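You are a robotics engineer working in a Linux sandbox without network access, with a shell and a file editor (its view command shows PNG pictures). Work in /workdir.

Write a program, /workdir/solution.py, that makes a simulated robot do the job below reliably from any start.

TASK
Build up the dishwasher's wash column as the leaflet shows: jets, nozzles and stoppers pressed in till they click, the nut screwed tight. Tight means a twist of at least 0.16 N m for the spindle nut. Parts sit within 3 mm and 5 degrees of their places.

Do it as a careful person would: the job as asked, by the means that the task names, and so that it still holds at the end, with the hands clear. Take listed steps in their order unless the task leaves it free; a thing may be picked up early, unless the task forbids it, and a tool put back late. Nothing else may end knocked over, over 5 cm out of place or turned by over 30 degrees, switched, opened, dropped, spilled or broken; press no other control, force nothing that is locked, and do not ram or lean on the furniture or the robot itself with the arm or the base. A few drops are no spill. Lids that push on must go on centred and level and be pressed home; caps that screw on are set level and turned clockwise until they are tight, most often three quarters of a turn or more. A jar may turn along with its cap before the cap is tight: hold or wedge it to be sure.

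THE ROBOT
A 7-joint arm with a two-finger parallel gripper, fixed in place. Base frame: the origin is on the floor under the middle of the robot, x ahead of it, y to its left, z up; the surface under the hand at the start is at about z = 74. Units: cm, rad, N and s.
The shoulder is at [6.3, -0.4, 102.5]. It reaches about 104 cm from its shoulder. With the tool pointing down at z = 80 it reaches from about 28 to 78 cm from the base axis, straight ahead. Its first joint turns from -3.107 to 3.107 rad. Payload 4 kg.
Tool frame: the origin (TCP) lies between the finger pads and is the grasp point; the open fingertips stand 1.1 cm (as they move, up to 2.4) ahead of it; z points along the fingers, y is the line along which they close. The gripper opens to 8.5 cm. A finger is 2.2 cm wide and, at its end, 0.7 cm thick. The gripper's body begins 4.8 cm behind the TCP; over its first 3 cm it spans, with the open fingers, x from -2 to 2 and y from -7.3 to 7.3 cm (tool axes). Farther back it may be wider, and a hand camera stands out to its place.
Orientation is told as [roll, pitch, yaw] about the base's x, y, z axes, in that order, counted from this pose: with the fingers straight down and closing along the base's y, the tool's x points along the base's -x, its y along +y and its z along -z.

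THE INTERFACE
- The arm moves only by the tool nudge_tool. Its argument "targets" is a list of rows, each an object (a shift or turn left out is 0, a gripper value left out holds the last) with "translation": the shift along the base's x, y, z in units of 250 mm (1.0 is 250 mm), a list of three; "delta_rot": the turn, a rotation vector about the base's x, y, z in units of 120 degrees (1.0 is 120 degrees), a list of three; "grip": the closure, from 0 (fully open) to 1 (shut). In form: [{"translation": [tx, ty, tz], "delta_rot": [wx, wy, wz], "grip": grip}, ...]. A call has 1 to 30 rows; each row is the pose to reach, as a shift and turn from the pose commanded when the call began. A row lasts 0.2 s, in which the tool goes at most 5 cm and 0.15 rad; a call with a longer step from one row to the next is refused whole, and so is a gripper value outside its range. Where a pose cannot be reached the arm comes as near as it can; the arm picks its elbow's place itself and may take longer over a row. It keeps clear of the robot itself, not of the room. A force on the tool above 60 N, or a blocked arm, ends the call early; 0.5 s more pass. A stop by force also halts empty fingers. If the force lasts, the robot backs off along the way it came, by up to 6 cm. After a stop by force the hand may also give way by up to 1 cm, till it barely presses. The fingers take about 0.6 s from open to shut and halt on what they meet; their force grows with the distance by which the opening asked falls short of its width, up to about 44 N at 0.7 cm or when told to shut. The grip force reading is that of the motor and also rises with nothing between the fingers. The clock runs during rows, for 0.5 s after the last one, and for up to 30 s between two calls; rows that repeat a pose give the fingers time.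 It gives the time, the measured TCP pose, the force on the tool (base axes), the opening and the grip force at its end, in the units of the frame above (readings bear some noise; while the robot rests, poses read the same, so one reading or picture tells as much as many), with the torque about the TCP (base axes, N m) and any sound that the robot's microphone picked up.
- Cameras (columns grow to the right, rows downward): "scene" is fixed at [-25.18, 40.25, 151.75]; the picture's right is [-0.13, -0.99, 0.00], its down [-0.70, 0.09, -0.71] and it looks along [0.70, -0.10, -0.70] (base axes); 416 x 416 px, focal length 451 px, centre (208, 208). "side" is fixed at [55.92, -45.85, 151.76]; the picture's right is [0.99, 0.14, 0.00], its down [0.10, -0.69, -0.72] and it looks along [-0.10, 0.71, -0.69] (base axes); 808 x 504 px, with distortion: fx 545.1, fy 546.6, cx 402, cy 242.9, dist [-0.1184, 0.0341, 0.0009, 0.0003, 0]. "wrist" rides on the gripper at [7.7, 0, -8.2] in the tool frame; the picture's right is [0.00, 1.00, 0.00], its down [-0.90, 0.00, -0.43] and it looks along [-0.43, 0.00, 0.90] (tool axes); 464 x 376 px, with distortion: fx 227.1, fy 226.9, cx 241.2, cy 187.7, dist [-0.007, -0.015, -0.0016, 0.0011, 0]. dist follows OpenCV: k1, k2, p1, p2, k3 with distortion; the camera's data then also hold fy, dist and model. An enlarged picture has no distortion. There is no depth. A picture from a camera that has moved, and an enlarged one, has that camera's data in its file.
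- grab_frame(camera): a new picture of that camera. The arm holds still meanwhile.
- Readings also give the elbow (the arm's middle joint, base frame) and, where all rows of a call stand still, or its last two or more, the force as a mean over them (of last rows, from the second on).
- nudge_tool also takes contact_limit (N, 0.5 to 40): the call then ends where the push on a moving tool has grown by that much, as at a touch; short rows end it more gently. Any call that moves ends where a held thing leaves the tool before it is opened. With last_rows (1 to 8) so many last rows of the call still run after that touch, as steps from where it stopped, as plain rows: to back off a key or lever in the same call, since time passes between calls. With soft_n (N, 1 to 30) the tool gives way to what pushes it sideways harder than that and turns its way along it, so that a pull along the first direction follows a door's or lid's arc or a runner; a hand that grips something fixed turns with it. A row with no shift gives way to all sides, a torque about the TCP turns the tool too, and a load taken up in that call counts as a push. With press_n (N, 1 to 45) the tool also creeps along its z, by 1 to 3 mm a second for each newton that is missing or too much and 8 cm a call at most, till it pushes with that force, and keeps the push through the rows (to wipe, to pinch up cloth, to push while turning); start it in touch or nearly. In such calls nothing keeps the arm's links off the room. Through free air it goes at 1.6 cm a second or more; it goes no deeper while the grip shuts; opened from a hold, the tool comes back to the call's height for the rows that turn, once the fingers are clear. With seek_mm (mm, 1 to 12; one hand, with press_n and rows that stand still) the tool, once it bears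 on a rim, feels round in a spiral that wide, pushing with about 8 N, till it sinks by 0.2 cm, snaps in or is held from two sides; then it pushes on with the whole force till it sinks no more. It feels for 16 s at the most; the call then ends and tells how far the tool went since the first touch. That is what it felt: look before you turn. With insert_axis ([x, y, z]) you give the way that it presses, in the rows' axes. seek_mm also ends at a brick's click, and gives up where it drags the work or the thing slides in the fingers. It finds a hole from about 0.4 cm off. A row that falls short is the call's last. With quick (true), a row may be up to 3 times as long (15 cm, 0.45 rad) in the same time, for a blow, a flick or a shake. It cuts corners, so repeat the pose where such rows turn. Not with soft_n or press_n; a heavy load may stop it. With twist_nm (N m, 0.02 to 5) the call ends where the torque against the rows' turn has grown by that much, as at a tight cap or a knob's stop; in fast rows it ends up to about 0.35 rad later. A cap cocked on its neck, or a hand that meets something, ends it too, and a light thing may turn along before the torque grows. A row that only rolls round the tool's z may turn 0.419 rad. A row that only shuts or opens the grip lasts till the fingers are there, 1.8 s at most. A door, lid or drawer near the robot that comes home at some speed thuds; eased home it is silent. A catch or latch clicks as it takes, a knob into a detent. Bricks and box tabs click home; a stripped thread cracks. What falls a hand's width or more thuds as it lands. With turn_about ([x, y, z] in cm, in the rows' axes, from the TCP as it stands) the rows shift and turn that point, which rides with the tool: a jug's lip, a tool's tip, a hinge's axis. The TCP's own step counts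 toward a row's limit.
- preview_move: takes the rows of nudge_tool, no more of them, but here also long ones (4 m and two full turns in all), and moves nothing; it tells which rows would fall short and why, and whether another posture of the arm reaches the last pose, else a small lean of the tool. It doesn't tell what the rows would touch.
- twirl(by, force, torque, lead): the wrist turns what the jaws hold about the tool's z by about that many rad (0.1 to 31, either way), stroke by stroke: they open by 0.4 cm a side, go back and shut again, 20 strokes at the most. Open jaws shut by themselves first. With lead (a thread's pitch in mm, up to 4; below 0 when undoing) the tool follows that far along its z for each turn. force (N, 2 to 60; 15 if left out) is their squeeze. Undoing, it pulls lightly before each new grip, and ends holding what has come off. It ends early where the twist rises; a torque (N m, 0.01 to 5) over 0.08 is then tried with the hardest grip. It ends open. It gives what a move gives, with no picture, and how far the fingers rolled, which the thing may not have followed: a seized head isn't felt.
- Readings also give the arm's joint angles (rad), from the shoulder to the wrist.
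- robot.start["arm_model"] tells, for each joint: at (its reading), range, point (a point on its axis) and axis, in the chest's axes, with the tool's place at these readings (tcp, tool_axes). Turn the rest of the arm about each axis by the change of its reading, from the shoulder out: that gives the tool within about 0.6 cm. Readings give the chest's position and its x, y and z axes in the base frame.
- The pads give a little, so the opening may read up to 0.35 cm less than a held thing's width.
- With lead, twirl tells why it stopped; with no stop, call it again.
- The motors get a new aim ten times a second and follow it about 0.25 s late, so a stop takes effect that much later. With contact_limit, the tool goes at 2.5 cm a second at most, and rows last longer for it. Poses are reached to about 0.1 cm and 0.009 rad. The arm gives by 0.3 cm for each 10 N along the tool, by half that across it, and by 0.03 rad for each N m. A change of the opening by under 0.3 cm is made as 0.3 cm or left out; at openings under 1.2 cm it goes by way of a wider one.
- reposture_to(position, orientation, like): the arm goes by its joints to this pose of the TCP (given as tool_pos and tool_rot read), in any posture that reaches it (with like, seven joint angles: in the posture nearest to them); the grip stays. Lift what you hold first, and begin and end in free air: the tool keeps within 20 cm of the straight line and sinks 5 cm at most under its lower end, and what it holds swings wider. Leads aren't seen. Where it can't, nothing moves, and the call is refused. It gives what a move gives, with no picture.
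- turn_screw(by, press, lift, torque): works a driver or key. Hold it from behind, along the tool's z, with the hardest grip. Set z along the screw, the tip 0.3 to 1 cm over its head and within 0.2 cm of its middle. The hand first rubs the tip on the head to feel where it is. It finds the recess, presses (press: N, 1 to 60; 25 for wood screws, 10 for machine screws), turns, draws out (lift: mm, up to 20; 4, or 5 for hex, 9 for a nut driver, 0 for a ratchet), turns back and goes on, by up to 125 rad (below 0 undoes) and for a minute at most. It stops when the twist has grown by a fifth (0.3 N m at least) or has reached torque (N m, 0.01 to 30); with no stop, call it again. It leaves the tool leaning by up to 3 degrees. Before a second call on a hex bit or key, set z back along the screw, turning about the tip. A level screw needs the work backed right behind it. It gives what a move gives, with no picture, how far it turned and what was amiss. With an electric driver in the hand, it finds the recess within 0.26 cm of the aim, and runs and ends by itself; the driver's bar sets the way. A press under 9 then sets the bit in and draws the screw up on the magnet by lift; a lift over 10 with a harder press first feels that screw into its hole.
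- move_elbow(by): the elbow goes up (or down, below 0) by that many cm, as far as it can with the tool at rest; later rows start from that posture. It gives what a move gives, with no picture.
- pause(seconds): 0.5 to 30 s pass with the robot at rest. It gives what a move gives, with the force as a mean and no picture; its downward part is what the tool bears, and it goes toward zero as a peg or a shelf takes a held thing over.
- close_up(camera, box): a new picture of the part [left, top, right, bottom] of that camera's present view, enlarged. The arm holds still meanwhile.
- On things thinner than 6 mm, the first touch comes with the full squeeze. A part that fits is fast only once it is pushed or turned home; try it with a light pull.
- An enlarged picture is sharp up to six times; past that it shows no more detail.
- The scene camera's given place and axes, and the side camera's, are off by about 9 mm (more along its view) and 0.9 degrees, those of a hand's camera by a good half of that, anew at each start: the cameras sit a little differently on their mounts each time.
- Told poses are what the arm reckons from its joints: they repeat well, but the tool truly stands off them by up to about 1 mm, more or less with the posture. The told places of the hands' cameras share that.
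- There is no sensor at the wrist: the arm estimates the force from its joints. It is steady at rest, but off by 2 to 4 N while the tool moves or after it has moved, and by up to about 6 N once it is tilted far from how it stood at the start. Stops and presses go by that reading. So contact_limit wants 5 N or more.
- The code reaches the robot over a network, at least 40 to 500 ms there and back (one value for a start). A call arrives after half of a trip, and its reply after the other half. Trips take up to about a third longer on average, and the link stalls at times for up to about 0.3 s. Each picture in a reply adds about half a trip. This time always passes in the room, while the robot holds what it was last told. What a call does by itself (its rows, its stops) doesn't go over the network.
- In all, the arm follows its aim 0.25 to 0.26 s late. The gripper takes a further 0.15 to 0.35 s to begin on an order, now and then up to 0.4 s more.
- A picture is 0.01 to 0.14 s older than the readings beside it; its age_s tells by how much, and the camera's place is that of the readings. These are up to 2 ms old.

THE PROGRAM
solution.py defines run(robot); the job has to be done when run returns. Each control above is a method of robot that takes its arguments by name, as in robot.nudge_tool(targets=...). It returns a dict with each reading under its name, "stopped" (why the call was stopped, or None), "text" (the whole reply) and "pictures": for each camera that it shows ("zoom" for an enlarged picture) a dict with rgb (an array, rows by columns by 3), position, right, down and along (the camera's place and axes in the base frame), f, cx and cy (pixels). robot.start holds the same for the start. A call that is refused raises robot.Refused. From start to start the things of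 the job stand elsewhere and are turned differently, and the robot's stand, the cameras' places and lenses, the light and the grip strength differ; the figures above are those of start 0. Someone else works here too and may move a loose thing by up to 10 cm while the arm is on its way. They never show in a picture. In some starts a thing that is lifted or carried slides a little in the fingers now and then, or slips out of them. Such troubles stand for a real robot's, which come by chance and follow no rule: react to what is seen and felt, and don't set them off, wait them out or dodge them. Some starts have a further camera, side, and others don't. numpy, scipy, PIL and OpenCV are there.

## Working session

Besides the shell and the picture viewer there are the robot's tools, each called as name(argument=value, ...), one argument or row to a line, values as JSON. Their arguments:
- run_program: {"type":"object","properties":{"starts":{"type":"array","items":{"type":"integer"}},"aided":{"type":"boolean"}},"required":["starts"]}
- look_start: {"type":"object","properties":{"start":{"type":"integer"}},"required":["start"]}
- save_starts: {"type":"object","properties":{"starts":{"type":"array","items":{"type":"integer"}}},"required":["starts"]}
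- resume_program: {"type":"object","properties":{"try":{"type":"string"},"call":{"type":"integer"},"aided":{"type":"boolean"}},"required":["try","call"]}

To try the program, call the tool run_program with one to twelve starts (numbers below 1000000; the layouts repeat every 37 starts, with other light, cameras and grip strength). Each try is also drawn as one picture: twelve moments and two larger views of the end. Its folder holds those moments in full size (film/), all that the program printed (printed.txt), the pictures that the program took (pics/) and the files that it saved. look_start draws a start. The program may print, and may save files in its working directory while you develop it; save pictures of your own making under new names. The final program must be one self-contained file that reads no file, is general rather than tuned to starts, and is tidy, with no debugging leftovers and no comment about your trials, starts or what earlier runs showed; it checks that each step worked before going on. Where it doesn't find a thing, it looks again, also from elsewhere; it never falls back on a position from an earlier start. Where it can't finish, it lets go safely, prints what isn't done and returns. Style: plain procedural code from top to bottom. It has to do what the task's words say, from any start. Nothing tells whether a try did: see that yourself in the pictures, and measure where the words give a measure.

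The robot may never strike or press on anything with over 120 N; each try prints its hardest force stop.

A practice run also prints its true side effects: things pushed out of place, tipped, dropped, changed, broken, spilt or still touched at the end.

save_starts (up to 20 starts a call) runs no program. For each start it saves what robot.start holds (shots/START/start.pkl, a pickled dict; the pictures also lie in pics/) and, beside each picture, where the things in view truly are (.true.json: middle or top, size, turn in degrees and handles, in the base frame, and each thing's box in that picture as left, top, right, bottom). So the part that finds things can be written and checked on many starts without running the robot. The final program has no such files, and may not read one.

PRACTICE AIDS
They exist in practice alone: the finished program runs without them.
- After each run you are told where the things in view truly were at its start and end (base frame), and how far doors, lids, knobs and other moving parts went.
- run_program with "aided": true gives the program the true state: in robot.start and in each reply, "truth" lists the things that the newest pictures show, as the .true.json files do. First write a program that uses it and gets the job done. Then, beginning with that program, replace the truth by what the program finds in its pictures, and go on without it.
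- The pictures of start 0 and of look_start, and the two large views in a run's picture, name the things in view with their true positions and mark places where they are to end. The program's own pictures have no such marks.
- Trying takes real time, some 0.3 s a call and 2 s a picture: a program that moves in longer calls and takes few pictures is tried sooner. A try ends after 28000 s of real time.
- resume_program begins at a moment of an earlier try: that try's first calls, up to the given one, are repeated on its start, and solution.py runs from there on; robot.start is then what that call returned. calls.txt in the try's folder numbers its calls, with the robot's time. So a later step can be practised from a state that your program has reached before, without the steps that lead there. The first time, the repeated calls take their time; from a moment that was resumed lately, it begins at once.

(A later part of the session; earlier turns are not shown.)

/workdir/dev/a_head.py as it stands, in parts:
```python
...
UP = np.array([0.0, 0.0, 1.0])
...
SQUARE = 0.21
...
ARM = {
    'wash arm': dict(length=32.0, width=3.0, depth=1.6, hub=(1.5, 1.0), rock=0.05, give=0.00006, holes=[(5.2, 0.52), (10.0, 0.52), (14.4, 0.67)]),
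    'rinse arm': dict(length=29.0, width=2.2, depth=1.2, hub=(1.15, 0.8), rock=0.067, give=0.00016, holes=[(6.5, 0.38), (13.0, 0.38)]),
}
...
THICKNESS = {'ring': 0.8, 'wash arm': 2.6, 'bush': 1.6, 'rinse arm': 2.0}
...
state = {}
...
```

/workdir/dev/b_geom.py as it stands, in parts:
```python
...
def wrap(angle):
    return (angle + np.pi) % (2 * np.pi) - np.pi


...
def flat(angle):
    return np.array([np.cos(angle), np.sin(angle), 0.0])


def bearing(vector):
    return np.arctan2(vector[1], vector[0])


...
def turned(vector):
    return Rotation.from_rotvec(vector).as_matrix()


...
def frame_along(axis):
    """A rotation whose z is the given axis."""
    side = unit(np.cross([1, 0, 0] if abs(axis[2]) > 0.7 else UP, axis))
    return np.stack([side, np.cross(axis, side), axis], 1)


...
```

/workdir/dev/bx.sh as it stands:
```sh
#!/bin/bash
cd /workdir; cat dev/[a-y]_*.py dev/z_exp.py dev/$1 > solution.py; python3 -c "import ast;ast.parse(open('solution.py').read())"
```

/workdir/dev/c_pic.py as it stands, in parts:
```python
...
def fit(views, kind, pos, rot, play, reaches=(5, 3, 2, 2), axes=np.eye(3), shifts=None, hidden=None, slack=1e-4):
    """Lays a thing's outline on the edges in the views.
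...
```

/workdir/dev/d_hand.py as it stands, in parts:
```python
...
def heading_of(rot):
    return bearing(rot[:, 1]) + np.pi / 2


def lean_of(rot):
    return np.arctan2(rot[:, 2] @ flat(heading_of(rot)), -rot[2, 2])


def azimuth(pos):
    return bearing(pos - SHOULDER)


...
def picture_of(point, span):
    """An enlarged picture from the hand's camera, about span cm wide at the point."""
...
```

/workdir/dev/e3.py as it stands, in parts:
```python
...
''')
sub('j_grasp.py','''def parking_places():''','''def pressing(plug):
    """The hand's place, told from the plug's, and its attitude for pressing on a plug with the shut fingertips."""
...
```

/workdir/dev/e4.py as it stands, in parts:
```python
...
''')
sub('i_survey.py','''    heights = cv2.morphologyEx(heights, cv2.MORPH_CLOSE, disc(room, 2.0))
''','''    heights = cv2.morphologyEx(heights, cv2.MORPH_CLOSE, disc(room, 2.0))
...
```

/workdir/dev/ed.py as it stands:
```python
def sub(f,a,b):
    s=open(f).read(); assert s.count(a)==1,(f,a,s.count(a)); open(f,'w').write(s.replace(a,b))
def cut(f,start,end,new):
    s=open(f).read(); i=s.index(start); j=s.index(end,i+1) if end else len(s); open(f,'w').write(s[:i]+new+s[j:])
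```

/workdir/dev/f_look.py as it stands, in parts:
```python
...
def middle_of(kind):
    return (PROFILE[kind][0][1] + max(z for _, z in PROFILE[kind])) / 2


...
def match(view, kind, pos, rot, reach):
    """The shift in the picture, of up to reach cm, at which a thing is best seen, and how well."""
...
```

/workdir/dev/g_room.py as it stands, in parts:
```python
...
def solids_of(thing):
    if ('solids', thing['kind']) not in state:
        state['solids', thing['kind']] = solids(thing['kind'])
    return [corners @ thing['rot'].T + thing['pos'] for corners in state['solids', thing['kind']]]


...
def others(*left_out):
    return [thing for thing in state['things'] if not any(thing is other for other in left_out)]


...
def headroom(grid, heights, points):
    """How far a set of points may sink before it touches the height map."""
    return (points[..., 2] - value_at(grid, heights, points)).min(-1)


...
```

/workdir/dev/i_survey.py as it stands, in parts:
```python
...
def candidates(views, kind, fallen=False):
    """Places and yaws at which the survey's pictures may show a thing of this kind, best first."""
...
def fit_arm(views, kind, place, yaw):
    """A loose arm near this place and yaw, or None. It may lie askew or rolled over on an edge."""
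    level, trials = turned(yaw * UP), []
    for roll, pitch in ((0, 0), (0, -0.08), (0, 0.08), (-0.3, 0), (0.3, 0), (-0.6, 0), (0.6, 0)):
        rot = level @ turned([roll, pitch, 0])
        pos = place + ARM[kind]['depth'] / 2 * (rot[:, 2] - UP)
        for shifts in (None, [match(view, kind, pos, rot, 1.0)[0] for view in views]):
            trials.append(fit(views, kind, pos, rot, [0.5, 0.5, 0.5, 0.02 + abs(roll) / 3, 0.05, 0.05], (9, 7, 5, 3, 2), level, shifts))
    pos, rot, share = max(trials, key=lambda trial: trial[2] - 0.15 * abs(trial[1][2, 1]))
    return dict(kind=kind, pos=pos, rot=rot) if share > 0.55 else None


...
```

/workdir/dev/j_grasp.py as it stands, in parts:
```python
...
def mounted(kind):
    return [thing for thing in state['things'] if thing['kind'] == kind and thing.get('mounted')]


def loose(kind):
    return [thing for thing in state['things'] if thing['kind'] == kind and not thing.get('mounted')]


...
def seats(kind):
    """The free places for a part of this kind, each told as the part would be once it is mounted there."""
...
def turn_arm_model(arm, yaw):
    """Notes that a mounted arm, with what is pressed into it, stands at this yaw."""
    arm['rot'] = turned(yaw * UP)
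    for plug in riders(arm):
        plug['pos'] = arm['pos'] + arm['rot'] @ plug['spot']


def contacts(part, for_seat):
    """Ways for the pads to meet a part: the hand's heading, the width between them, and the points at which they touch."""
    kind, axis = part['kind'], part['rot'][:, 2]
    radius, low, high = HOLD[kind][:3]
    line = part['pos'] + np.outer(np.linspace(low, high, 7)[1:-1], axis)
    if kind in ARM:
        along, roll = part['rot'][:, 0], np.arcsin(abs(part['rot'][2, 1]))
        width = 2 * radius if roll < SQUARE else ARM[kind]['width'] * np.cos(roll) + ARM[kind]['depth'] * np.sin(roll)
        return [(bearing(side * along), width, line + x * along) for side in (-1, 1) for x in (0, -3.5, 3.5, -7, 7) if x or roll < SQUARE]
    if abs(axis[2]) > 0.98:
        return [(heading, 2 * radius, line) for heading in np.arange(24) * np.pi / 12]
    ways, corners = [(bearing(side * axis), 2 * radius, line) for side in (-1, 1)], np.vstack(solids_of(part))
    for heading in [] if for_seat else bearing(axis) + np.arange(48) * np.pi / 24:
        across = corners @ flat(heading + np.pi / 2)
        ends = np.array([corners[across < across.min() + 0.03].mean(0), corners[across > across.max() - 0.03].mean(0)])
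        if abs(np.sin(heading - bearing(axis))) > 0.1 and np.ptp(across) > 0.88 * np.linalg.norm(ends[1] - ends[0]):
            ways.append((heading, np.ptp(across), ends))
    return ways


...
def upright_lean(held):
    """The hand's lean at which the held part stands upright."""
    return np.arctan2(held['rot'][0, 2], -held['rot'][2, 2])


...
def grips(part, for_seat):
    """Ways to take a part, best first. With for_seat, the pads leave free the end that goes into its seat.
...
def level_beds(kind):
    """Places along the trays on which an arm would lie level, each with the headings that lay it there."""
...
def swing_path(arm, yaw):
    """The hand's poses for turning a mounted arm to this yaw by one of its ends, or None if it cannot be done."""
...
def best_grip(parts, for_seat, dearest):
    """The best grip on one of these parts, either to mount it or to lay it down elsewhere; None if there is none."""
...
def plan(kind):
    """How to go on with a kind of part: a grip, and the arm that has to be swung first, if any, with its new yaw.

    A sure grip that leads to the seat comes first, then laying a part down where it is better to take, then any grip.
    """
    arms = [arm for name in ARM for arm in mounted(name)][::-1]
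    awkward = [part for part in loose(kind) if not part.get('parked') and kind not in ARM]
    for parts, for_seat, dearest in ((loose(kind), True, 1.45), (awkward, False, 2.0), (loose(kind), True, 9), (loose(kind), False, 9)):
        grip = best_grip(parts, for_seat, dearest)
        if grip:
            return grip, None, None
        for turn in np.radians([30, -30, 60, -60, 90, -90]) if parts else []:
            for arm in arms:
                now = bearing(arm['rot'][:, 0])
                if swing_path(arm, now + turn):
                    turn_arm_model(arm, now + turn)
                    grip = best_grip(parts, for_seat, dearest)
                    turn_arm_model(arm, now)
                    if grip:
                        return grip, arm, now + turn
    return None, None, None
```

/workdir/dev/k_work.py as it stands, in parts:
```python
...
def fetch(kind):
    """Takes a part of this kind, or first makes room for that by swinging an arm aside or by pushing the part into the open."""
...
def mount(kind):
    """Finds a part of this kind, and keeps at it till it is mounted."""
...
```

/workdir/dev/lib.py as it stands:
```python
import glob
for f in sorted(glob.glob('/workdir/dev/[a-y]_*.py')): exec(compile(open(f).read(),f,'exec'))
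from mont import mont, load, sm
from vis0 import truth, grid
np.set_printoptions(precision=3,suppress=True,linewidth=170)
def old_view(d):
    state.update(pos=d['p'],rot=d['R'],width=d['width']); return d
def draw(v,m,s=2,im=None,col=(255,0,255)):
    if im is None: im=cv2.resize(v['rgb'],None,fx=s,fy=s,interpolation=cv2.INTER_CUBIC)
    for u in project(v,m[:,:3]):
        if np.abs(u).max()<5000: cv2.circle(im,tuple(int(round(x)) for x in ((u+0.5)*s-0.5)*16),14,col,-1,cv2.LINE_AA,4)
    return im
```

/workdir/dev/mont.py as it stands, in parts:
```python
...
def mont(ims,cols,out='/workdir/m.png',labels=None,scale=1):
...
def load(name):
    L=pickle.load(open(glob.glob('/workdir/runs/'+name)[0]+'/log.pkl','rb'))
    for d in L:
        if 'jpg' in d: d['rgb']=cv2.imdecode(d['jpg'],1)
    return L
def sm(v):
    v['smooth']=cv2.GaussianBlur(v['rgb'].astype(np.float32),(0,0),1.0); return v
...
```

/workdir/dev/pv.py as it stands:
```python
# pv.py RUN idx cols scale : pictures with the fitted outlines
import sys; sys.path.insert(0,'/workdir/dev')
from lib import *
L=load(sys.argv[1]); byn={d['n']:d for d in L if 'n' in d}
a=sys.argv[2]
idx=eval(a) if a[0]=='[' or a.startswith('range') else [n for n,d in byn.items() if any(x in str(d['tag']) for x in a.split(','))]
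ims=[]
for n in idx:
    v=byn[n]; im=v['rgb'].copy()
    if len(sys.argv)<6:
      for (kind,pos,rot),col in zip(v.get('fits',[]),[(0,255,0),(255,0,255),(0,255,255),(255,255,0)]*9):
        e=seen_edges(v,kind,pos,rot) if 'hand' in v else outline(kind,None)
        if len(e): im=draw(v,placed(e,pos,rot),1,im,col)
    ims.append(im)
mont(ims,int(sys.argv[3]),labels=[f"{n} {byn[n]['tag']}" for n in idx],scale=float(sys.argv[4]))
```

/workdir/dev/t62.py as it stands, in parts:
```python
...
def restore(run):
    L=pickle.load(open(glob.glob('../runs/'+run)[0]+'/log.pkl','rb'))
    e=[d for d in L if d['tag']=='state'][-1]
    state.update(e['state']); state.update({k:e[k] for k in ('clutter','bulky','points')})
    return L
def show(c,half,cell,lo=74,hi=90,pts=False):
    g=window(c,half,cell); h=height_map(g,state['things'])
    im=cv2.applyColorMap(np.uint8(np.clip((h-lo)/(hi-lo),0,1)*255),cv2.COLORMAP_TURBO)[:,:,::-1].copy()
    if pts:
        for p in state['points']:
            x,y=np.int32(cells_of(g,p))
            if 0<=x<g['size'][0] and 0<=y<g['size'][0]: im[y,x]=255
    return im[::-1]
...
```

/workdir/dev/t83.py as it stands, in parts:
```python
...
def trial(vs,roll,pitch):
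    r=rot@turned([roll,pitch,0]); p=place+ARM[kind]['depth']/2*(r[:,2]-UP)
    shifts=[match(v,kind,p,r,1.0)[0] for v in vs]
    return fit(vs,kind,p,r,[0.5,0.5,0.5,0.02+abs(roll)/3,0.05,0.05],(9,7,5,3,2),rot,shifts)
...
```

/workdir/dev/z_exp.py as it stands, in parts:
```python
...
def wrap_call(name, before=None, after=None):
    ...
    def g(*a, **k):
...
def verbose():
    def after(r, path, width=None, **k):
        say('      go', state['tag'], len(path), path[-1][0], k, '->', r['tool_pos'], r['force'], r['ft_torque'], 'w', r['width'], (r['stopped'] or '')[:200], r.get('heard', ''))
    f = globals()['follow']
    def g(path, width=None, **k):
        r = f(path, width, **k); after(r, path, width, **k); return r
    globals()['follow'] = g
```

```bash
cd /workdir/dev; grep -E "MOUNT|plan|seat \[|arm wash|swing" ../runs/055_start73/out.txt | sed -n 12,48p | cut -c1-170; cat > t88.py <<'E'
from t62 import *
L=restore('055_start73')
S=[d for d in L if d['tag']=='state']; state.update(S[-2]['state'])
print(seats('jet')[0]['pos'], seats('jet')[0]['spot'])
arm=mounted('wash arm')[0]; now=bearing(arm['rot'][:,0]); print(np.degrees(now))
p=loose('jet')[0]; p.update(pos=np.array([44.8,22.8,75.2])-middle_of('jet')*np.array([.86,.51,0]),rot=frame_along(np.array([.86,.51,0])))
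G=grips(p,True); print([(round(g['cost'],2),round(np.degrees(upright_lean(g['held'])))) for g in G])
for t in (0,30,-30,60,-60,90,-90,120,-120,150,-150,179):
    sp=t and swing_path(arm,now+np.radians(t)); turn_arm_model(arm,now+np.radians(t)); g=best_grip([p],True,9); turn_arm_model(arm,now)
    print(t,bool(sp),g and (g['cost'],g['way']['cost']), [round(float(headroom(state['room'], state['clutter'], arm['pos'] + np.outer([-17, -13, 13, 17], flat(now+np.radians(t))))),1)])
mont([show(state['column']['pos'],30,0.08,74,95,True)],1)
E
python3 t88.py
```

```text
  378 234   seat [0. 0. 2.] lean -0 head -5 short 2.61
  402 245 MOUNT wash arm
  402 245   plan wash arm seat [48.55 23.87 76.8 ] tilt 1 lean 0 -0 head -29 w 3.00 4.40 cost 0.29 0.25 short 1.68 
  418 257   seat [0.  0.  4.4] lean 0 head 15 short 1.64
  442 270     arm wash arm share 0.89 d [ 0.02 -0.04 -0.  ] dyaw 0.03 off 0.03 #100
  442 270 MOUNT stopper
  442 270   plan stopper seat [57.6  28.98 75.02] tilt 0 lean 0 -0 head 1 w 2.00 3.40 cost 1.09 0.00 short 0 
  460 279   seat [-14.4   0.    0. ] lean 0 head 1 short 0.00
  464 283     arm wash arm share 0.74 d [ 0.    0.   -0.01] dyaw -0.18 off -0.15 #105
  488 297 MOUNT stopper
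  488 297   plan stopper PARK [46.09 34.92 74.97] tilt 61 lean 20 -10 head -86 w 2.16 3.56 cost 0.55 0.34 short  
  534 322   plan stopper seat [44.87 22.87 75.4 ] tilt 91 lean -5 86 head -34 w 2.00 3.40 cost 0.92 1.01 short 0 SWING 60
  534 322   > swing
  538 324     arm wash arm share 0.86 d [-0.07 -0.02 -0.  ] dyaw 0.23 off 0.08 #110
  560 334     arm wash arm share 0.82 d [-0.   -0.04 -0.  ] dyaw -0.45 off 59.81 #111
  560 334   plan stopper seat [44.87 22.87 75.4 ] tilt 91 lean -5 86 head -34 w 2.00 3.40 cost 0.92 1.01 short 0 
  579 347   seat [14.4  0.   0. ] lean 86 head 107 short 0.00
  591 354     arm wash arm share 0.76 d [-0.01  0.02 -0.  ] dyaw 0.29 off 60.10 #115
  608 364 MOUNT jet
  608 364   plan jet seat [49.59 34.19 74.79] tilt 90 lean -10 80 head -100 w 1.60 3.00 cost 1.03 0.66 short 0 SWING -60
  608 364   > swing
  613 366     arm wash arm share 0.86 d [0.04 0.05 0.  ] dyaw 0.48 off 60.58 #117
  638 378     arm wash arm share 0.88 d [-0.05 -0.08 -0.  ] dyaw 0.56 off -0.03 #118
  638 378   plan jet seat [49.59 34.19 74.79] tilt 90 lean -10 80 head -100 w 1.60 3.00 cost 1.03 0.66 short 0 
  656 389   seat [-5.2  0.   0. ] lean 80 head 103 short 0.00
  670 396     arm wash arm share 0.77 d [-0.04  0.    0.  ] dyaw 0.24 off 0.22 #122
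  688 407 MOUNT jet
  688 407   plan jet PARK [62.79 18.5  75.2 ] tilt 90 lean 0 0 head 24 w 2.16 2.60 cost 0.72 0.28 short  
  734 434   plan jet seat [44.71 22.76 75.19] tilt 90 lean -5 85 head 43 w 1.60 3.00 cost 0.84 0.86 short 0 
  748 444   seat [-10.   0.   0.] lean 85 head -78 short 0.00
  761 451     arm wash arm share 0.93 d [-0.06 -0.    0.  ] dyaw 0.39 off 0.61 #130
  777 460 MOUNT jet
  777 460   plan jet PARK [34.78 29.14 74.8 ] tilt 91 lean 0 0 head 42 w 2.26 3.06 cost 0.75 0.32 short  
  820 483   plan jet PARK [33.53 17.35 75.19] tilt 90 lean -15 -10 head -33 w 2.33 3.13 cost 0.86 0.16 short  
  853 504   plan jet seat [49.99 23.02 75.19] tilt 90 lean -30 60 head 35 w 1.60 3.00 cost 3.54 0.90 short 0.30 
  876 516   seat [5.2 0.  0. ] lean 60 head 107 short 0.12
  885 522     arm wash arm share 0.76 d [-0.02  0.05  0.  ] dyaw 0.01 off 0.62 #141
[33.015 -7.706 81.39 ] [10.  0.  0.]
-173.7675498978848
[(np.float64(0.84), 85), (np.float64(0.99), 85), (np.float64(1.02), 80), (np.float64(1.17), 80), (np.float64(1.24), 85), (np.float64(1.42), 80), (np.float64(1.46), 75), (np.float64(1.61), 75), (np.float64(1.86), 75), (np.float64(2.06), 70), (np.float64(2.21), 70), (np.float64(2.46), 70), (np.float64(3.44), 60), (np.float64(3.59), 60), (np.float64(3.84), 60)]
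0 False None [7.4]
30 True None [7.4]
-30 True None [7.4]
60 True None [7.4]
-60 True None [7.4]
90 True None [7.4]
-90 True None [7.4]
120 True (np.float64(3.440426402866449), np.float64(0.5867477827101201)) [7.4]
-120 True (np.float64(3.440426402866449), np.float64(1.2079082409430126)) [7.4]
150 True (np.float64(1.0218758534490566), np.float64(0.5391587564099326)) [7.4]
-150 True (np.float64(3.440426402866449), np.float64(0.6733075470761382)) [7.4]
179 True (np.float64(0.8406611990729498), np.float64(0.8525855791072984)) [7.4]
```

View /workdir/m.png

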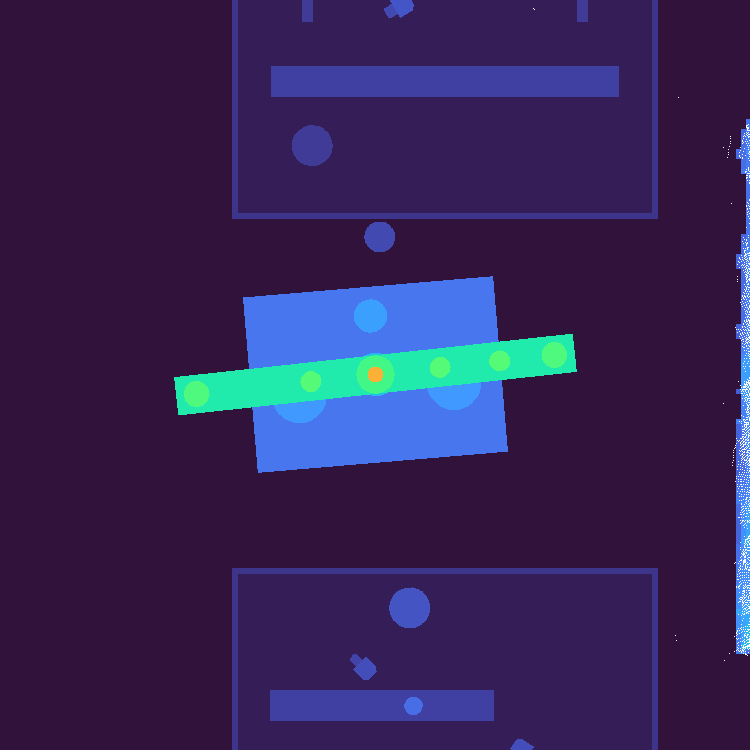

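```bash
cd /workdir/dev; python3 - <<'E'
from ed import *
sub('j_grasp.py',"np.radians([30, -30, 60, -60, 90, -90])","np.radians(np.outer([30, 60, 90, 120, 150, 175], [1, -1])).ravel()")
E
cat > t88.py <<'E'
from t62 import *
L=restore('055_start72')
for a in loose('rinse arm'): print(a, np.degrees(np.arcsin(a['rot'][2,1])))
a=loose('rinse arm')[0]
for fs in (True,False):
    G=grips(a,fs); print(fs,[(round(float(g['cost']),2),round(np.degrees(lean_of(g['rot']))),round(np.degrees(wrap(heading_of(g['rot'])-azimuth(g['pos']))))) for g in G])
print(len(level_beds('rinse arm')))
print([(d['n'],d['tag']) for d in L if d.get('n',0)>181])
E
python3 t88.py;  python3 pv.py 055_start72 "range(183,188)" 3 1.0; sed -n 670,680p ../runs/055_start72/calls.txt
```

```text
{'kind': 'rinse arm', 'pos': array([79.714,  5.253, 74.912]), 'rot': array([[ 0.709, -0.673, -0.208],
       [ 0.705,  0.677,  0.21 ],
       [-0.   , -0.296,  0.955]]), 'cornered': True} -17.212771136444523
True []
False []
5
[(183, 'refit_loose'), (184, 'search_near'), (185, 'search_near'), (186, 'examine'), (187, 'examine'), (188, 'end')]
670 922.6 s close_up
671 923.5 s nudge_tool
672 924.6 s nudge_tool
673 926.4 s nudge_tool
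674 928.9 s nudge_tool
675 929.7 s nudge_tool
676 930.9 s nudge_tool
677 932.6 s nudge_tool
678 933.8 s nudge_tool
679 938.4 s nudge_tool
680 938.5 s close_up
```

View /workdir/m.png

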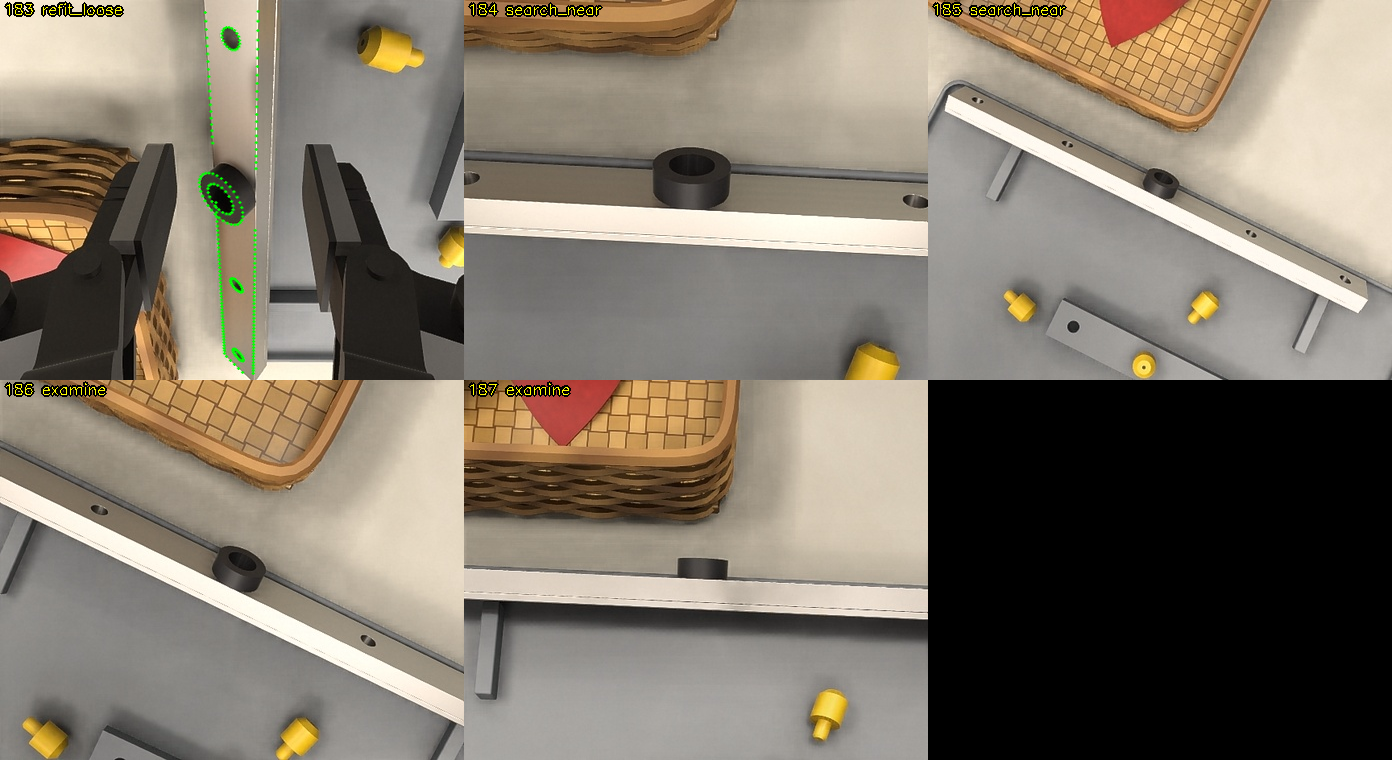

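```bash
cd /workdir/dev; cat > t89.py <<'E'
from lib import *
L=load('055_start72'); S=[d for d in L if d['tag']=='state']; state.update(S[-1]['state']); state['things']=others(*loose('rinse arm'))
M={d['n']:d for d in L if 'n' in d}
views=[sm(M[n]) for n in (186,187,185)]
kind='rinse arm'
for place,yaw in candidates([views[2]],kind)[:3]: print(place,np.degrees(yaw))
place,yaw=candidates([views[2]],kind)[0]
level=turned(yaw*UP)
for reach in (1.0,2.0):
  for roll in (0,-0.3,0.3,-0.6,0.6,-0.9,0.9):
    rot=level@turned([roll,0,0]); pos=place+0.6*(rot[:,2]-UP)
    for shifts in (None,[match(v,kind,pos,rot,reach)[0] for v in views]):
        p,r,s=fit(views,kind,pos,rot,[0.5,0.5,0.5,0.02+abs(roll)/3,0.05,0.05],(9,7,5,3,2),level,shifts)
        print(reach,roll,shifts is not None,p,np.degrees(np.arcsin(r[2,1])).round(),round(s,2), np.vstack(solids_of(dict(kind=kind,pos=p,rot=r)))[:,2].min().round(2))
E
python3 t89.py; cat > p19.py <<'E'
def experiment(robot):
    restore(state['robot'], '055_start72', 664)
    verbose()
    wrap_call('set_width', after=lambda r, w: w == 0 and picture_of(state['pos'] + state['rot'] @ [0, 0, 2], 14))
    fetch('rinse arm')
E
./bx.sh p19.py
```

```text
[80.267  4.849 76.15 ] 46.0
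1.0 0 False [79.997  4.904 75.968] 0.0 0.32 74.38
1.0 0 True [79.735  5.017 78.506] 0.0 0.43 77.04
1.0 -0.3 False [79.778  5.174 76.422] -4.0 0.52 75.12
1.0 -0.3 True [79.725  5.269 74.922] -17.0 0.62 73.46
1.0 0.3 False [80.222  4.758 75.954] 52.0 0.63 74.15
1.0 0.3 True [79.684  5.211 75.821] 26.0 0.55 74.25
1.0 -0.6 False [79.769  5.143 76.594] -26.0 0.44 74.64
1.0 -0.6 True [80.303  4.916 73.844] -47.0 0.46 72.22
1.0 0.6 False [80.215  4.755 75.851] 52.0 0.65 74.23
1.0 0.6 True [79.751  5.106 75.607] 26.0 0.5 73.67
1.0 -0.9 False [79.85   5.02  76.089] -55.0 0.34 73.54
1.0 -0.9 True [80.339  4.96  73.899] -50.0 0.39 72.11
1.0 0.9 False [80.253  4.804 75.827] 58.0 0.63 73.97
1.0 0.9 True [80.061  4.838 76.055] 61.0 0.86 74.47
2.0 0 False [79.997  4.904 75.968] 0.0 0.32 74.38
2.0 0 True [79.744  5.243 75.103] -0.0 0.45 73.87
2.0 -0.3 False [79.778  5.174 76.422] -4.0 0.52 75.12
2.0 -0.3 True [79.401  4.945 74.911] -17.0 0.63 73.41
2.0 0.3 False [80.222  4.758 75.954] 52.0 0.63 74.15
2.0 0.3 True [79.684  5.211 75.821] 26.0 0.55 74.25
2.0 -0.6 False [79.769  5.143 76.594] -26.0 0.44 74.64
2.0 -0.6 True [80.229  4.845 73.848] -47.0 0.45 72.22
2.0 0.6 False [80.215  4.755 75.851] 52.0 0.65 74.23
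2.0 0.6 True [79.751  5.106 75.607] 26.0 0.5 73.67
2.0 -0.9 False [79.85   5.02  76.089] -55.0 0.34 73.54
2.0 -0.9 True [79.851  4.469 73.846] -47.0 0.45 72.22
2.0 0.9 False [80.253  4.804 75.827] 58.0 0.63 73.97
2.0 0.9 True [80.061  4.838 76.055] 61.0 0.86 74.47
```

resume_program(
  try="055_start72",
  call=664,
)

```text
start 72: the program ran to its end; ended at 936 s after 18 calls; force stops 0; side effects: none; picture: runs/056_start72/film.png
truly, at the start (base frame, cm): wash column middle [53.9, 26.9, 81.1], turned -38.0 degrees; filter cup middle [45.4, 45.6, 76.1], turned 11.0 degrees; filter cup middle [75.0, 23.4, 76.1], turned -45.0 degrees; drain bung middle [75.9, 9.3, 76.2], turned 79.0 degrees; slip ring middle [32.4, 34.6, 74.8], turned 167.0 degrees; slip ring middle [58.7, 7.1, 74.8], turned -45.0 degrees; spacer bush middle [43.8, 36.1, 74.8], turned 129.0 degrees; wash arm middle [31.4, 51.3, 76.5], turned 45.0 degrees; rinse arm middle [79.7, 4.8, 75.9], turned -135.0 degrees; wash jet middle [22.8, 33.4, 74.8], turned -125.0 degrees; wash jet middle [29.4, 43.4, 75.2], turned -20.0 degrees; wash jet middle [37.4, 53.8, 75.2], turned 103.0 degrees; wash jet middle [30.2, 64.3, 74.8], turned -71.0 degrees; arm stopper middle [25.2, 58.2, 75.0], turned -29.0 degrees; arm stopper middle [43.0, 56.8, 75.4], turned -161.0 degrees; rinse nozzle middle [71.9, 4.7, 75.1], turned -152.0 degrees
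truly, at the end (base frame, cm): wash column middle [53.9, 26.9, 81.1], turned -38.0 degrees; filter cup middle [59.4, 23.9, 76.5], turned -76.0 degrees; filter cup middle [49.8, 31.7, 76.5], turned -79.0 degrees; drain bung middle [51.0, 23.1, 76.6], turned -160.0 degrees; slip ring middle [32.4, 34.6, 74.8], turned 167.0 degrees; slip ring middle [54.0, 26.9, 79.4], turned -26.0 degrees; spacer bush middle [54.0, 26.9, 83.2], turned 28.0 degrees; wash arm middle [53.9, 26.9, 81.1], turned 22.0 degrees; rinse arm middle [79.9, 4.9, 75.8], turned -135.0 degrees; wash jet middle [58.8, 28.8, 81.7], turned -69.0 degrees; wash jet middle [63.2, 30.6, 81.7], turned -85.0 degrees; wash jet middle [44.7, 23.2, 81.7], turned 99.0 degrees; wash jet middle [49.1, 25.0, 81.7], turned -130.0 degrees; arm stopper middle [40.5, 21.5, 81.7], turned 88.0 degrees; arm stopper middle [67.4, 32.2, 81.7], turned 144.0 degrees; rinse nozzle middle [71.9, 4.7, 75.1], turned -152.0 degrees
  935 680 ENDED Setback('the fingers missed the rinse arm')
```

```bash
cd /workdir/dev; cut -c1-220 ../runs/056_start72/out.txt; python3 pv.py 056_start72 "[1,2]" 2 1.3
```

```text
  914 665   > search
  914 665   plan rinse arm PARK [79.83  4.72 75.99] tilt 40 lean -5 -5 head -137 w 2.46 3.86 cost 0.77 1.69 short  
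  916 666       go take 1 [53.97 26.85 92.04] {} -> [53.91, 26.84, 91.98] [-1.2, 1.6, -1.5] [-0.39, -0.27, 0.28] w 3.33  
  921 668       go take 23 [77.09  2.37 81.77] {} -> [77.05, 2.38, 81.76] [-1.0, -0.1, -0.7] [-0.27, -0.21, 0.09] w 3.84  
  924 670       go take 1 [77.09  2.37 80.93] {'contact_limit': 12} -> [77.01, 2.38, 80.96] [-1.1, 0.7, -0.7] [-0.36, -0.21, 0.14] w 3.84  
  924 671     fit refit_loose rinse arm share 0.93 d [0.02 0.03 0.  ] turn [-0. -0. -0.] #1
  925 672       go take 1 [77.11  2.41 80.43] {} -> [77.01, 2.48, 80.42] [-2.1, -0.6, -0.1] [0.01, -0.37, 0.04] w 3.84  
  926 673       go take 3 [77.13  2.37 80.45] {} -> [77.02, 2.36, 80.43] [-2.3, -0.1, -0.2] [-0.03, -0.4, 0.05] w 3.84  
  928 674       go touch_down 6 [77.11  2.41 77.67] {'contact_limit': 8} -> [77.0, 2.43, 77.66] [-1.5, 0.1, 0.6] [-0.09, -0.2, 0.28] w 3.84  
  930 675       go touch_down 10 [77.11  2.41 76.92] {'contact_limit': 5} -> [77.02, 2.43, 76.93] [-1.5, 0.8, -2.0] [-0.15, -0.2, 0.29] w 3.84  
  930 675    rise 0.00
  931 676       go take 1 [77.11  2.41 77.43] {} -> [76.96, 2.45, 77.46] [-1.4, -0.5, -1.3] [0.15, -0.09, 0.12] w 3.84  
  932 677       go take 3 [77.15  2.37 77.41] {} -> [77.06, 2.36, 77.43] [-1.4, 0.7, -0.5] [-0.13, -0.15, 0.26] w 3.84  
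  934 678       go set_width 1 [77.15  2.37 77.41] {} -> [77.27, 2.44, 78.12] [-2.1, 1.2, 7.7] [0.42, -0.46, 0.28] w 1.20  
  935 680       go set_width 1 [77.34  2.44 78.12] {} -> [77.26, 2.4, 78.12] [-1.4, 0.0, -1.7] [0.14, -0.19, 0.18] w 3.84  
  935 680 !! SETBACK in take the fingers missed the rinse arm [77.34  2.4  78.12] w 3.84 [0.183, 1.215, 0.613, 0.717, -0.667, 1.265, -2.122] #3
  935 680 ENDED Setback('the fingers missed the rinse arm')
```

View /workdir/m.png

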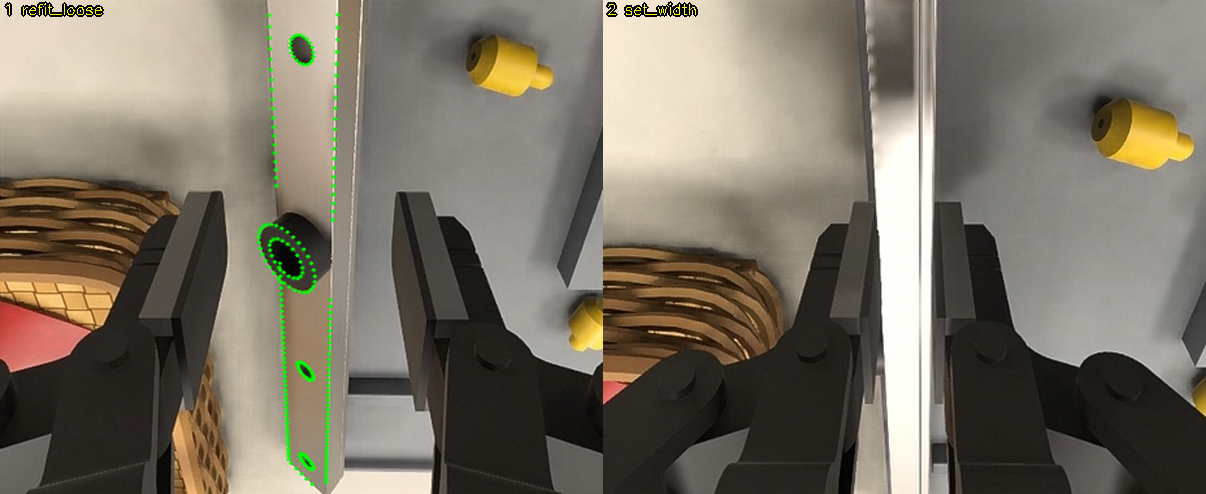

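```bash
cd /workdir/dev; cat > e1.py <<'E'
from ed import *
cut('j_grasp.py',"        along, roll = part['rot'][:, 0]","    if abs(axis[2]) > 0.98:","""        along, roll = part['rot'][:, 0], np.arcsin(abs(part['rot'][2, 1]))
        width = 2 * radius if roll < SQUARE else 2 * radius * np.cos(roll) + THICKNESS[kind] * np.sin(roll)
        return [(bearing(side * along), width, line + x * along) for side in (-1, 1) for x in (0, -3.5, 3.5, -7, 7) if not x or roll < SQUARE]
""")
sub('j_grasp.py','''the width between them, and the points at which they touch."""''','''the width between them, and the points at which they touch.

    An arm that has rolled over on an edge is taken by its hub; elsewhere the pads would roll it further.
    """''')
sub('i_survey.py',"(-0.6, 0), (0.6, 0)):","(-0.6, 0), (0.6, 0), (-0.9, 0), (0.9, 0)):")
sub('i_survey.py',"""    pos, rot, share = max(trials, key=lambda trial: trial[2] - 0.15 * abs(trial[1][2, 1]))
""","""    pos, rot, share = max(trials, key=lambda trial: trial[2] - 0.15 * abs(trial[1][2, 1]) - max(0, state['table'] + ARM[kind]['depth'] - trial[0][2]))
""")
E
python3 e1.py; cat > p19.py <<'E'
def experiment(robot):
    restore(state['robot'], '055_start72', 664)
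    mount('rinse arm')
E
./bx.sh p19.py
```

```text
(no output)
```

resume_program(
  try="055_start72",
  call=664,
)

```text
start 72: the program ran to its end; ended at 988 s after 55 calls; force stops 0; side effects: none; picture: runs/057_start72/film.png
truly, at the start (base frame, cm): wash column middle [53.9, 26.9, 81.1], turned -38.0 degrees; filter cup middle [45.4, 45.6, 76.1], turned 11.0 degrees; filter cup middle [75.0, 23.4, 76.1], turned -45.0 degrees; drain bung middle [75.9, 9.3, 76.2], turned 79.0 degrees; slip ring middle [32.4, 34.6, 74.8], turned 167.0 degrees; slip ring middle [58.7, 7.1, 74.8], turned -45.0 degrees; spacer bush middle [43.8, 36.1, 74.8], turned 129.0 degrees; wash arm middle [31.4, 51.3, 76.5], turned 45.0 degrees; rinse arm middle [79.7, 4.8, 75.9], turned -135.0 degrees; wash jet middle [22.8, 33.4, 74.8], turned -125.0 degrees; wash jet middle [29.4, 43.4, 75.2], turned -20.0 degrees; wash jet middle [37.4, 53.8, 75.2], turned 103.0 degrees; wash jet middle [30.2, 64.3, 74.8], turned -71.0 degrees; arm stopper middle [25.2, 58.2, 75.0], turned -29.0 degrees; arm stopper middle [43.0, 56.8, 75.4], turned -161.0 degrees; rinse nozzle middle [71.9, 4.7, 75.1], turned -152.0 degrees
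truly, at the end (base frame, cm): wash column middle [53.9, 26.9, 81.1], turned -38.0 degrees; filter cup middle [59.4, 23.9, 76.5], turned -76.0 degrees; filter cup middle [49.8, 31.7, 76.5], turned -79.0 degrees; drain bung middle [51.0, 23.1, 76.6], turned -160.0 degrees; slip ring middle [32.4, 34.6, 74.8], turned 167.0 degrees; slip ring middle [54.0, 26.9, 79.4], turned -26.0 degrees; spacer bush middle [54.0, 26.9, 83.2], turned 28.0 degrees; wash arm middle [54.0, 26.9, 81.1], turned 22.0 degrees; rinse arm middle [53.9, 26.9, 85.0], turned -128.0 degrees; wash jet middle [58.8, 28.8, 81.7], turned -69.0 degrees; wash jet middle [63.2, 30.6, 81.7], turned -85.0 degrees; wash jet middle [44.7, 23.2, 81.7], turned 99.0 degrees; wash jet middle [49.1, 25.0, 81.7], turned -130.0 degrees; arm stopper middle [40.5, 21.5, 81.7], turned 88.0 degrees; arm stopper middle [67.4, 32.2, 81.7], turned 144.0 degrees; rinse nozzle middle [71.9, 4.7, 75.1], turned -152.0 degrees
```

```bash
cd /workdir/dev; cut -c1-200 ../runs/057_start72/out.txt
```

```text
  914 665 MOUNT rinse arm
  914 665   > search
  914 665   plan rinse arm PARK [79.83  4.72 75.99] tilt 40 lean -15 -15 head -139 w 3.05 3.85 cost 0.34 1.75 short  
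  923 671     fit refit_loose rinse arm share 0.93 d [ 0.03  0.02 -0.01] turn [ 0. -0. -0.] #2
  929 674    rise -0.01
  932 677    taken w 2.91 held [-0.05 -0.24  1.01] lean -15 [0.89, 0.89, 0.89] #2
  932 677   > park
  948 689   > search
  948 689   plan rinse arm seat [68.21 14.51 75.5 ] tilt 0 lean 0 0 head 32 w 2.30 3.70 cost 0.33 0.02 short 0 
  954 692     fit refit_loose rinse arm share 0.92 d [-0.   -0.08 -0.01] turn [-0. -0.  0.] #5
  959 695    rise 0.00
  964 701     held d [0.01 0.   0.02] y -0.00 0 [0.79, 0.79] #6
  965 702    taken w 2.21 held [0.03 0.   1.33] lean 0 [0.89, 0.79, 0.79] #6
  965 702   seat [0.  0.  8.2] lean 0 head 22 short 0.00
  968 705     held d [ 0.03  0.   -0.01] y -0.00 0 [0.84, 0.84] #7
  975 710    .feel_in 7 p [53.85, 26.84, 89.29] F [-2.6, 0.2, -0.4] w 2.21 31.70 stop stopped in row 3: the force on the tool changed by 
  982 711    seek  | stopped in row 2: it sank and bears again, or is held from two sides; the commanded pose is now the measured one [53.79, 26.8, 86.4]
  982 711    fed h -0.08 sag 0.00 
  985 715     fit sits rinse arm share 0.85 d [-0.03  0.01 -0.01] turn [-0. -0.  0.] #8
  985 715     fit sits rinse arm share 0.86 d [-0.03  0.01 -0.01] turn [-0. -0.  0.] #8
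  985 715    sits True
  987 717     arm rinse arm share 0.75 d [-0.06  0.02 -0.  ] dyaw 0.04 off 0.04 #9
  987 717     arm wash arm share 0.83 d [-0.01  0.03 -0.  ] dyaw -0.02 off 60.27 #9
  987 717 DONE
```

```bash
cd /workdir/dev; cat > p19.py <<'E'
def experiment(robot):
    restore(state['robot'], '055_start73', 546)
    mount('jet')
E
./bx.sh p19.py
```

```text
(no output)
```

resume_program(
  try="055_start73",
  call=546,
)

```text
start 73: the program ran to its end; ended at 1009 s after 47 calls; force stops 0; side effects: none; picture: runs/058_start73/film.png
truly, at the start (base frame, cm): wash column middle [42.9, -6.5, 81.1], turned -175.0 degrees; filter cup middle [61.0, 11.8, 76.1], turned 54.0 degrees; filter cup middle [70.1, -33.0, 75.7], turned 170.0 degrees; drain bung middle [56.8, -32.6, 76.2], turned -168.0 degrees; slip ring middle [37.9, 11.8, 74.8], turned -106.0 degrees; slip ring middle [35.1, -27.6, 74.8], turned -160.0 degrees; spacer bush middle [43.3, 4.5, 74.8], turned -37.0 degrees; wash arm middle [48.5, 24.0, 76.5], turned 0.0 degrees; rinse arm middle [48.5, -40.0, 76.2], turned 0.0 degrees; wash jet middle [33.5, 17.4, 75.2], turned 30.0 degrees; wash jet middle [34.8, 29.2, 74.8], turned 50.0 degrees; wash jet middle [49.6, 34.3, 74.8], turned 26.0 degrees; wash jet middle [62.8, 18.6, 75.2], turned -93.0 degrees; arm stopper middle [57.6, 29.1, 75.0], turned 39.0 degrees; arm stopper middle [46.1, 35.0, 75.0], turned -150.0 degrees; rinse nozzle middle [41.9, -29.8, 75.1], turned 49.0 degrees
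truly, at the end (base frame, cm): wash column middle [42.9, -6.5, 81.1], turned -175.0 degrees; filter cup middle [49.2, -7.2, 76.5], turned -40.0 degrees; filter cup middle [36.9, -8.3, 76.5], turned -132.0 degrees; drain bung middle [42.5, -1.9, 76.6], turned 156.0 degrees; slip ring middle [37.9, 11.8, 74.8], turned -106.0 degrees; slip ring middle [42.9, -6.5, 79.4], turned -18.0 degrees; spacer bush middle [43.3, 4.5, 74.8], turned -37.0 degrees; wash arm middle [43.0, -6.5, 81.1], turned 157.0 degrees; rinse arm middle [48.5, -40.0, 76.2], turned 0.0 degrees; wash jet middle [47.7, -8.6, 81.7], turned 36.0 degrees; wash jet middle [52.2, -10.5, 81.7], turned -65.0 degrees; wash jet middle [38.2, -4.5, 81.7], turned -92.0 degrees; wash jet middle [33.8, -2.6, 81.7], turned -126.0 degrees; arm stopper middle [29.6, -0.8, 81.7], turned 156.0 degrees; arm stopper middle [56.3, -12.3, 81.7], turned 67.0 degrees; rinse nozzle middle [42.2, -29.5, 75.1], turned 47.0 degrees
```

```bash
cd /workdir/dev; cut -c1-200 ../runs/058_start73/out.txt; echo; grep -h SETBACK ../runs/055*/out.txt | sed 's/^.*SETBACK in//' | cut -c1-70 | sed 's/\[.*//' | sort | uniq -c | sort -rn
```

```text
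  923 547 MOUNT jet
  923 547   > search
  923 547   plan jet seat [44.56 23.08 75.19] tilt 90 lean -10 80 head 19 w 1.60 3.00 cost 1.03 0.54 short 0 SWING 150
  923 547   > swing
  926 549     arm wash arm share 0.83 d [ 0.04  0.   -0.  ] dyaw -179.46 off 1.91 #2
  960 561     arm wash arm share 0.87 d [ 0.    0.05 -0.  ] dyaw -0.33 off -28.65 #3
  960 561   > search
  960 561   plan jet seat [44.56 23.08 75.19] tilt 90 lean -10 80 head 19 w 1.60 3.00 cost 1.03 0.54 short 0 
  968 565     fit refit_loose jet share 0.88 d [-0.03 -0.01 -0.02] turn [-0.  0. -0.] #4
  977 570    rise 0.03
  981 574     held d [0.02 0.   0.  ] y -0.00 0 [0.91, 0.91] #5
  983 575    taken w 1.60 held [-1.25  0.    2.04] lean 81 [0.97, 0.91, 0.91] #5
  983 575   seat [10.  0.  0.] lean 81 head 88 short 0.00
  991 580     held d [-0.02  0.    0.03] y -0.01 -0 [0.9, 0.9] #6
  991 581     arm wash arm share 0.79 d [-0.04  0.03  0.  ] dyaw 0.81 off -27.84 #7
  996 584    .slide_in 6 p [51.24, -11.95, 83.34] F [1.2, -1.6, 5.2] w 1.60 31.80 stop stopped in row 8: the force on the tool changed by 
  998 585     bear 83.35 [ 51.21 -12.01  83.3 ] [0.5, -1.5, 8.1]
 1001 586     bear 82.86 [ 51.71 -12.29  82.83] [-0.5, -0.2, 5.5]
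 1001 586    fed h -0.12 sag 0.50 
 1003 588    .press  p [51.73, -12.12, 82.39] F [-4.6, 1.2, 19.3] w 1.60 31.70 stop  snap
 1003 588    press True [-0.01  0.1  -0.44] [-4.6, 1.2, 19.3]
 1008 591 DONE

     15  take the nozzle has moved 
      4  touch_down stopped in row 4: the force on the tool changed by as much
      4  take the jet has moved 
      3  take the jet is not where it was 
      2  travel stopped in row 1: the held thing left the tool; the commanded 
      2  take the bung is not where it was 
      1  travel stopped in row 5: the held thing left the tool; the commanded 
      1  touch_down stopped in row 5: the force on the tool changed by as much
      1  touch_down stopped in row 3: the force on the tool changed by as much
      1  take the stopper is not where it was 
      1  take the fingers missed the rinse arm 
      1  slide_in the stopper has slid in the fingers 
      1  feel_in the wash arm has slid in the fingers 
      1  feel_in the ring has slid in the fingers 
      1  feel_in the bung has slid in the fingers 
```

```bash
cd /workdir/dev; grep -B2 -A4 "SETBACK in touch_down" ../runs/055*/out.txt | grep -E "plan|SETBACK" | sed 's/..\/runs\///; s/the force on the tool changed.*measured one//' | cut -c1-210; echo; grep -h -B1 "nozzle has moved" ../runs/055*/out.txt | grep fit | cut -c1-140
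```

```text
055_start63/out.txt: 1340 733 !! SETBACK in touch_down stopped in row 4: the force on the tool changed by as much as was asked; the commanded pose now lies on the row's line, as far along as the tool got [87.81
055_start63/out.txt- 1342 734   plan nozzle PARK [88.51  1.95 74.72] tilt 89 lean 40 0 head -55 w 2.26 2.70 cost 4.98 0.40 short  
055_start63/out.txt: 1355 742 !! SETBACK in touch_down stopped in row 4: the force on the tool changed by as much as was asked; the commanded pose now lies on the row's line, as far along as the tool got [87.8 
055_start63/out.txt- 1357 743   plan nozzle PARK [88.51  1.93 74.72] tilt 90 lean 40 0 head -47 w 2.21 3.01 cost 3.62 0.26 short  
055_start63/out.txt: 1369 748 !! SETBACK in touch_down stopped in row 5: the force on the tool changed by as much as was asked; the commanded pose now lies on the row's line, as far along as the tool got [87.95
055_start63/out.txt- 1370 749   plan nozzle PARK [88.51  1.96 74.72] tilt 90 lean 40 0 head -48 w 2.20 3.00 cost 4.19 0.26 short  
055_start63/out.txt: 1382 756 !! SETBACK in touch_down stopped in row 4: the force on the tool changed by as much as was asked; the commanded pose now lies on the row's line, as far along as the tool got [87.89
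055_start63/out.txt- 1384 757   plan nozzle PARK [88.51  1.95 74.72] tilt 90 lean 40 0 head -48 w 2.20 3.00 cost 4.99 0.26 short  
055_start71/out.txt- 1269 722   plan nozzle PARK [78.11  6.45 75.1 ] tilt 180 lean -30 45 head 144 w 1.40 1.84 cost 1.35 1.98 short  
055_start71/out.txt: 1288 729 !! SETBACK in touch_down stopped in row 3: the force on the tool changed by as much as was asked; the commanded pose now lies on the row's line, as far along as the tool got [77.47
055_start71/out.txt- 1289 730   plan nozzle PARK [78.12  6.37 75.1 ] tilt 180 lean 30 -26 head -35 w 1.40 1.84 cost 1.36 3.92 short  
055_start71/out.txt: 1306 737 !! SETBACK in touch_down stopped in row 4: the force on the tool changed by as much as was asked; the commanded pose now lies on the row's line, as far along as the tool got [77.49
055_start71/out.txt- 1308 738   plan nozzle PARK [78.13  6.4  75.1 ] tilt 180 lean -20 45 head 145 w 1.40 1.84 cost 1.77 4.14 short  

  936 605     fit refit_loose nozzle share 0.98 d [ 0.05  0.49 -0.02] turn [0. 0. 0.] #158
 1022 615     fit refit_loose nozzle share 0.95 d [-0.4   0.2  -0.05] turn [-0.  0.  0.] #157
 1079 649     fit refit_loose nozzle share 0.89 d [0.19 0.4  0.01] turn [0. 0. 0.] #163
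  924 643     fit refit_loose nozzle share 0.97 d [0.06 0.43 0.03] turn [ 0.  0. -0.] #165
  976 678     fit refit_loose nozzle share 0.97 d [0.29 0.39 0.02] turn [-0. -0.  0.] #171
 1030 712     fit refit_loose nozzle share 0.93 d [0.43 0.11 0.01] turn [ 0.  0. -0.] #177
  956 661     fit refit_loose nozzle share 0.97 d [ 0.3   0.31 -0.  ] turn [-0. -0.  0.] #172
 1086 748     fit refit_loose nozzle share 0.97 d [ 0.46 -0.05  0.01] turn [ 0. -0. -0.] #186
  858 563     fit refit_loose nozzle share 0.93 d [-0.36  0.23  0.04] turn [-0.  0. -0.] #153
  910 595     fit refit_loose nozzle share 0.88 d [-0.47  0.12  0.02] turn [-0.  0. -0.] #159
  996 650     fit refit_loose nozzle share 0.96 d [ 0.14  0.39 -0.01] turn [0. 0. 0.] #168
  958 625     fit refit_loose nozzle share 0.96 d [-0.09 -0.43 -0.  ] turn [ 0.  0. -0.] #158
 1014 658     fit refit_loose nozzle share 0.95 d [ 0.42  0.16 -0.03] turn [ 0.  0. -0.] #164
 1105 714     fit refit_loose nozzle share 0.93 d [ 0.43 -0.    0.03] turn [-0. -0. -0.] #173
  899 640     fit refit_loose nozzle share 0.88 d [0.38 0.34 0.03] turn [ 0.  0. -0.] #167
```

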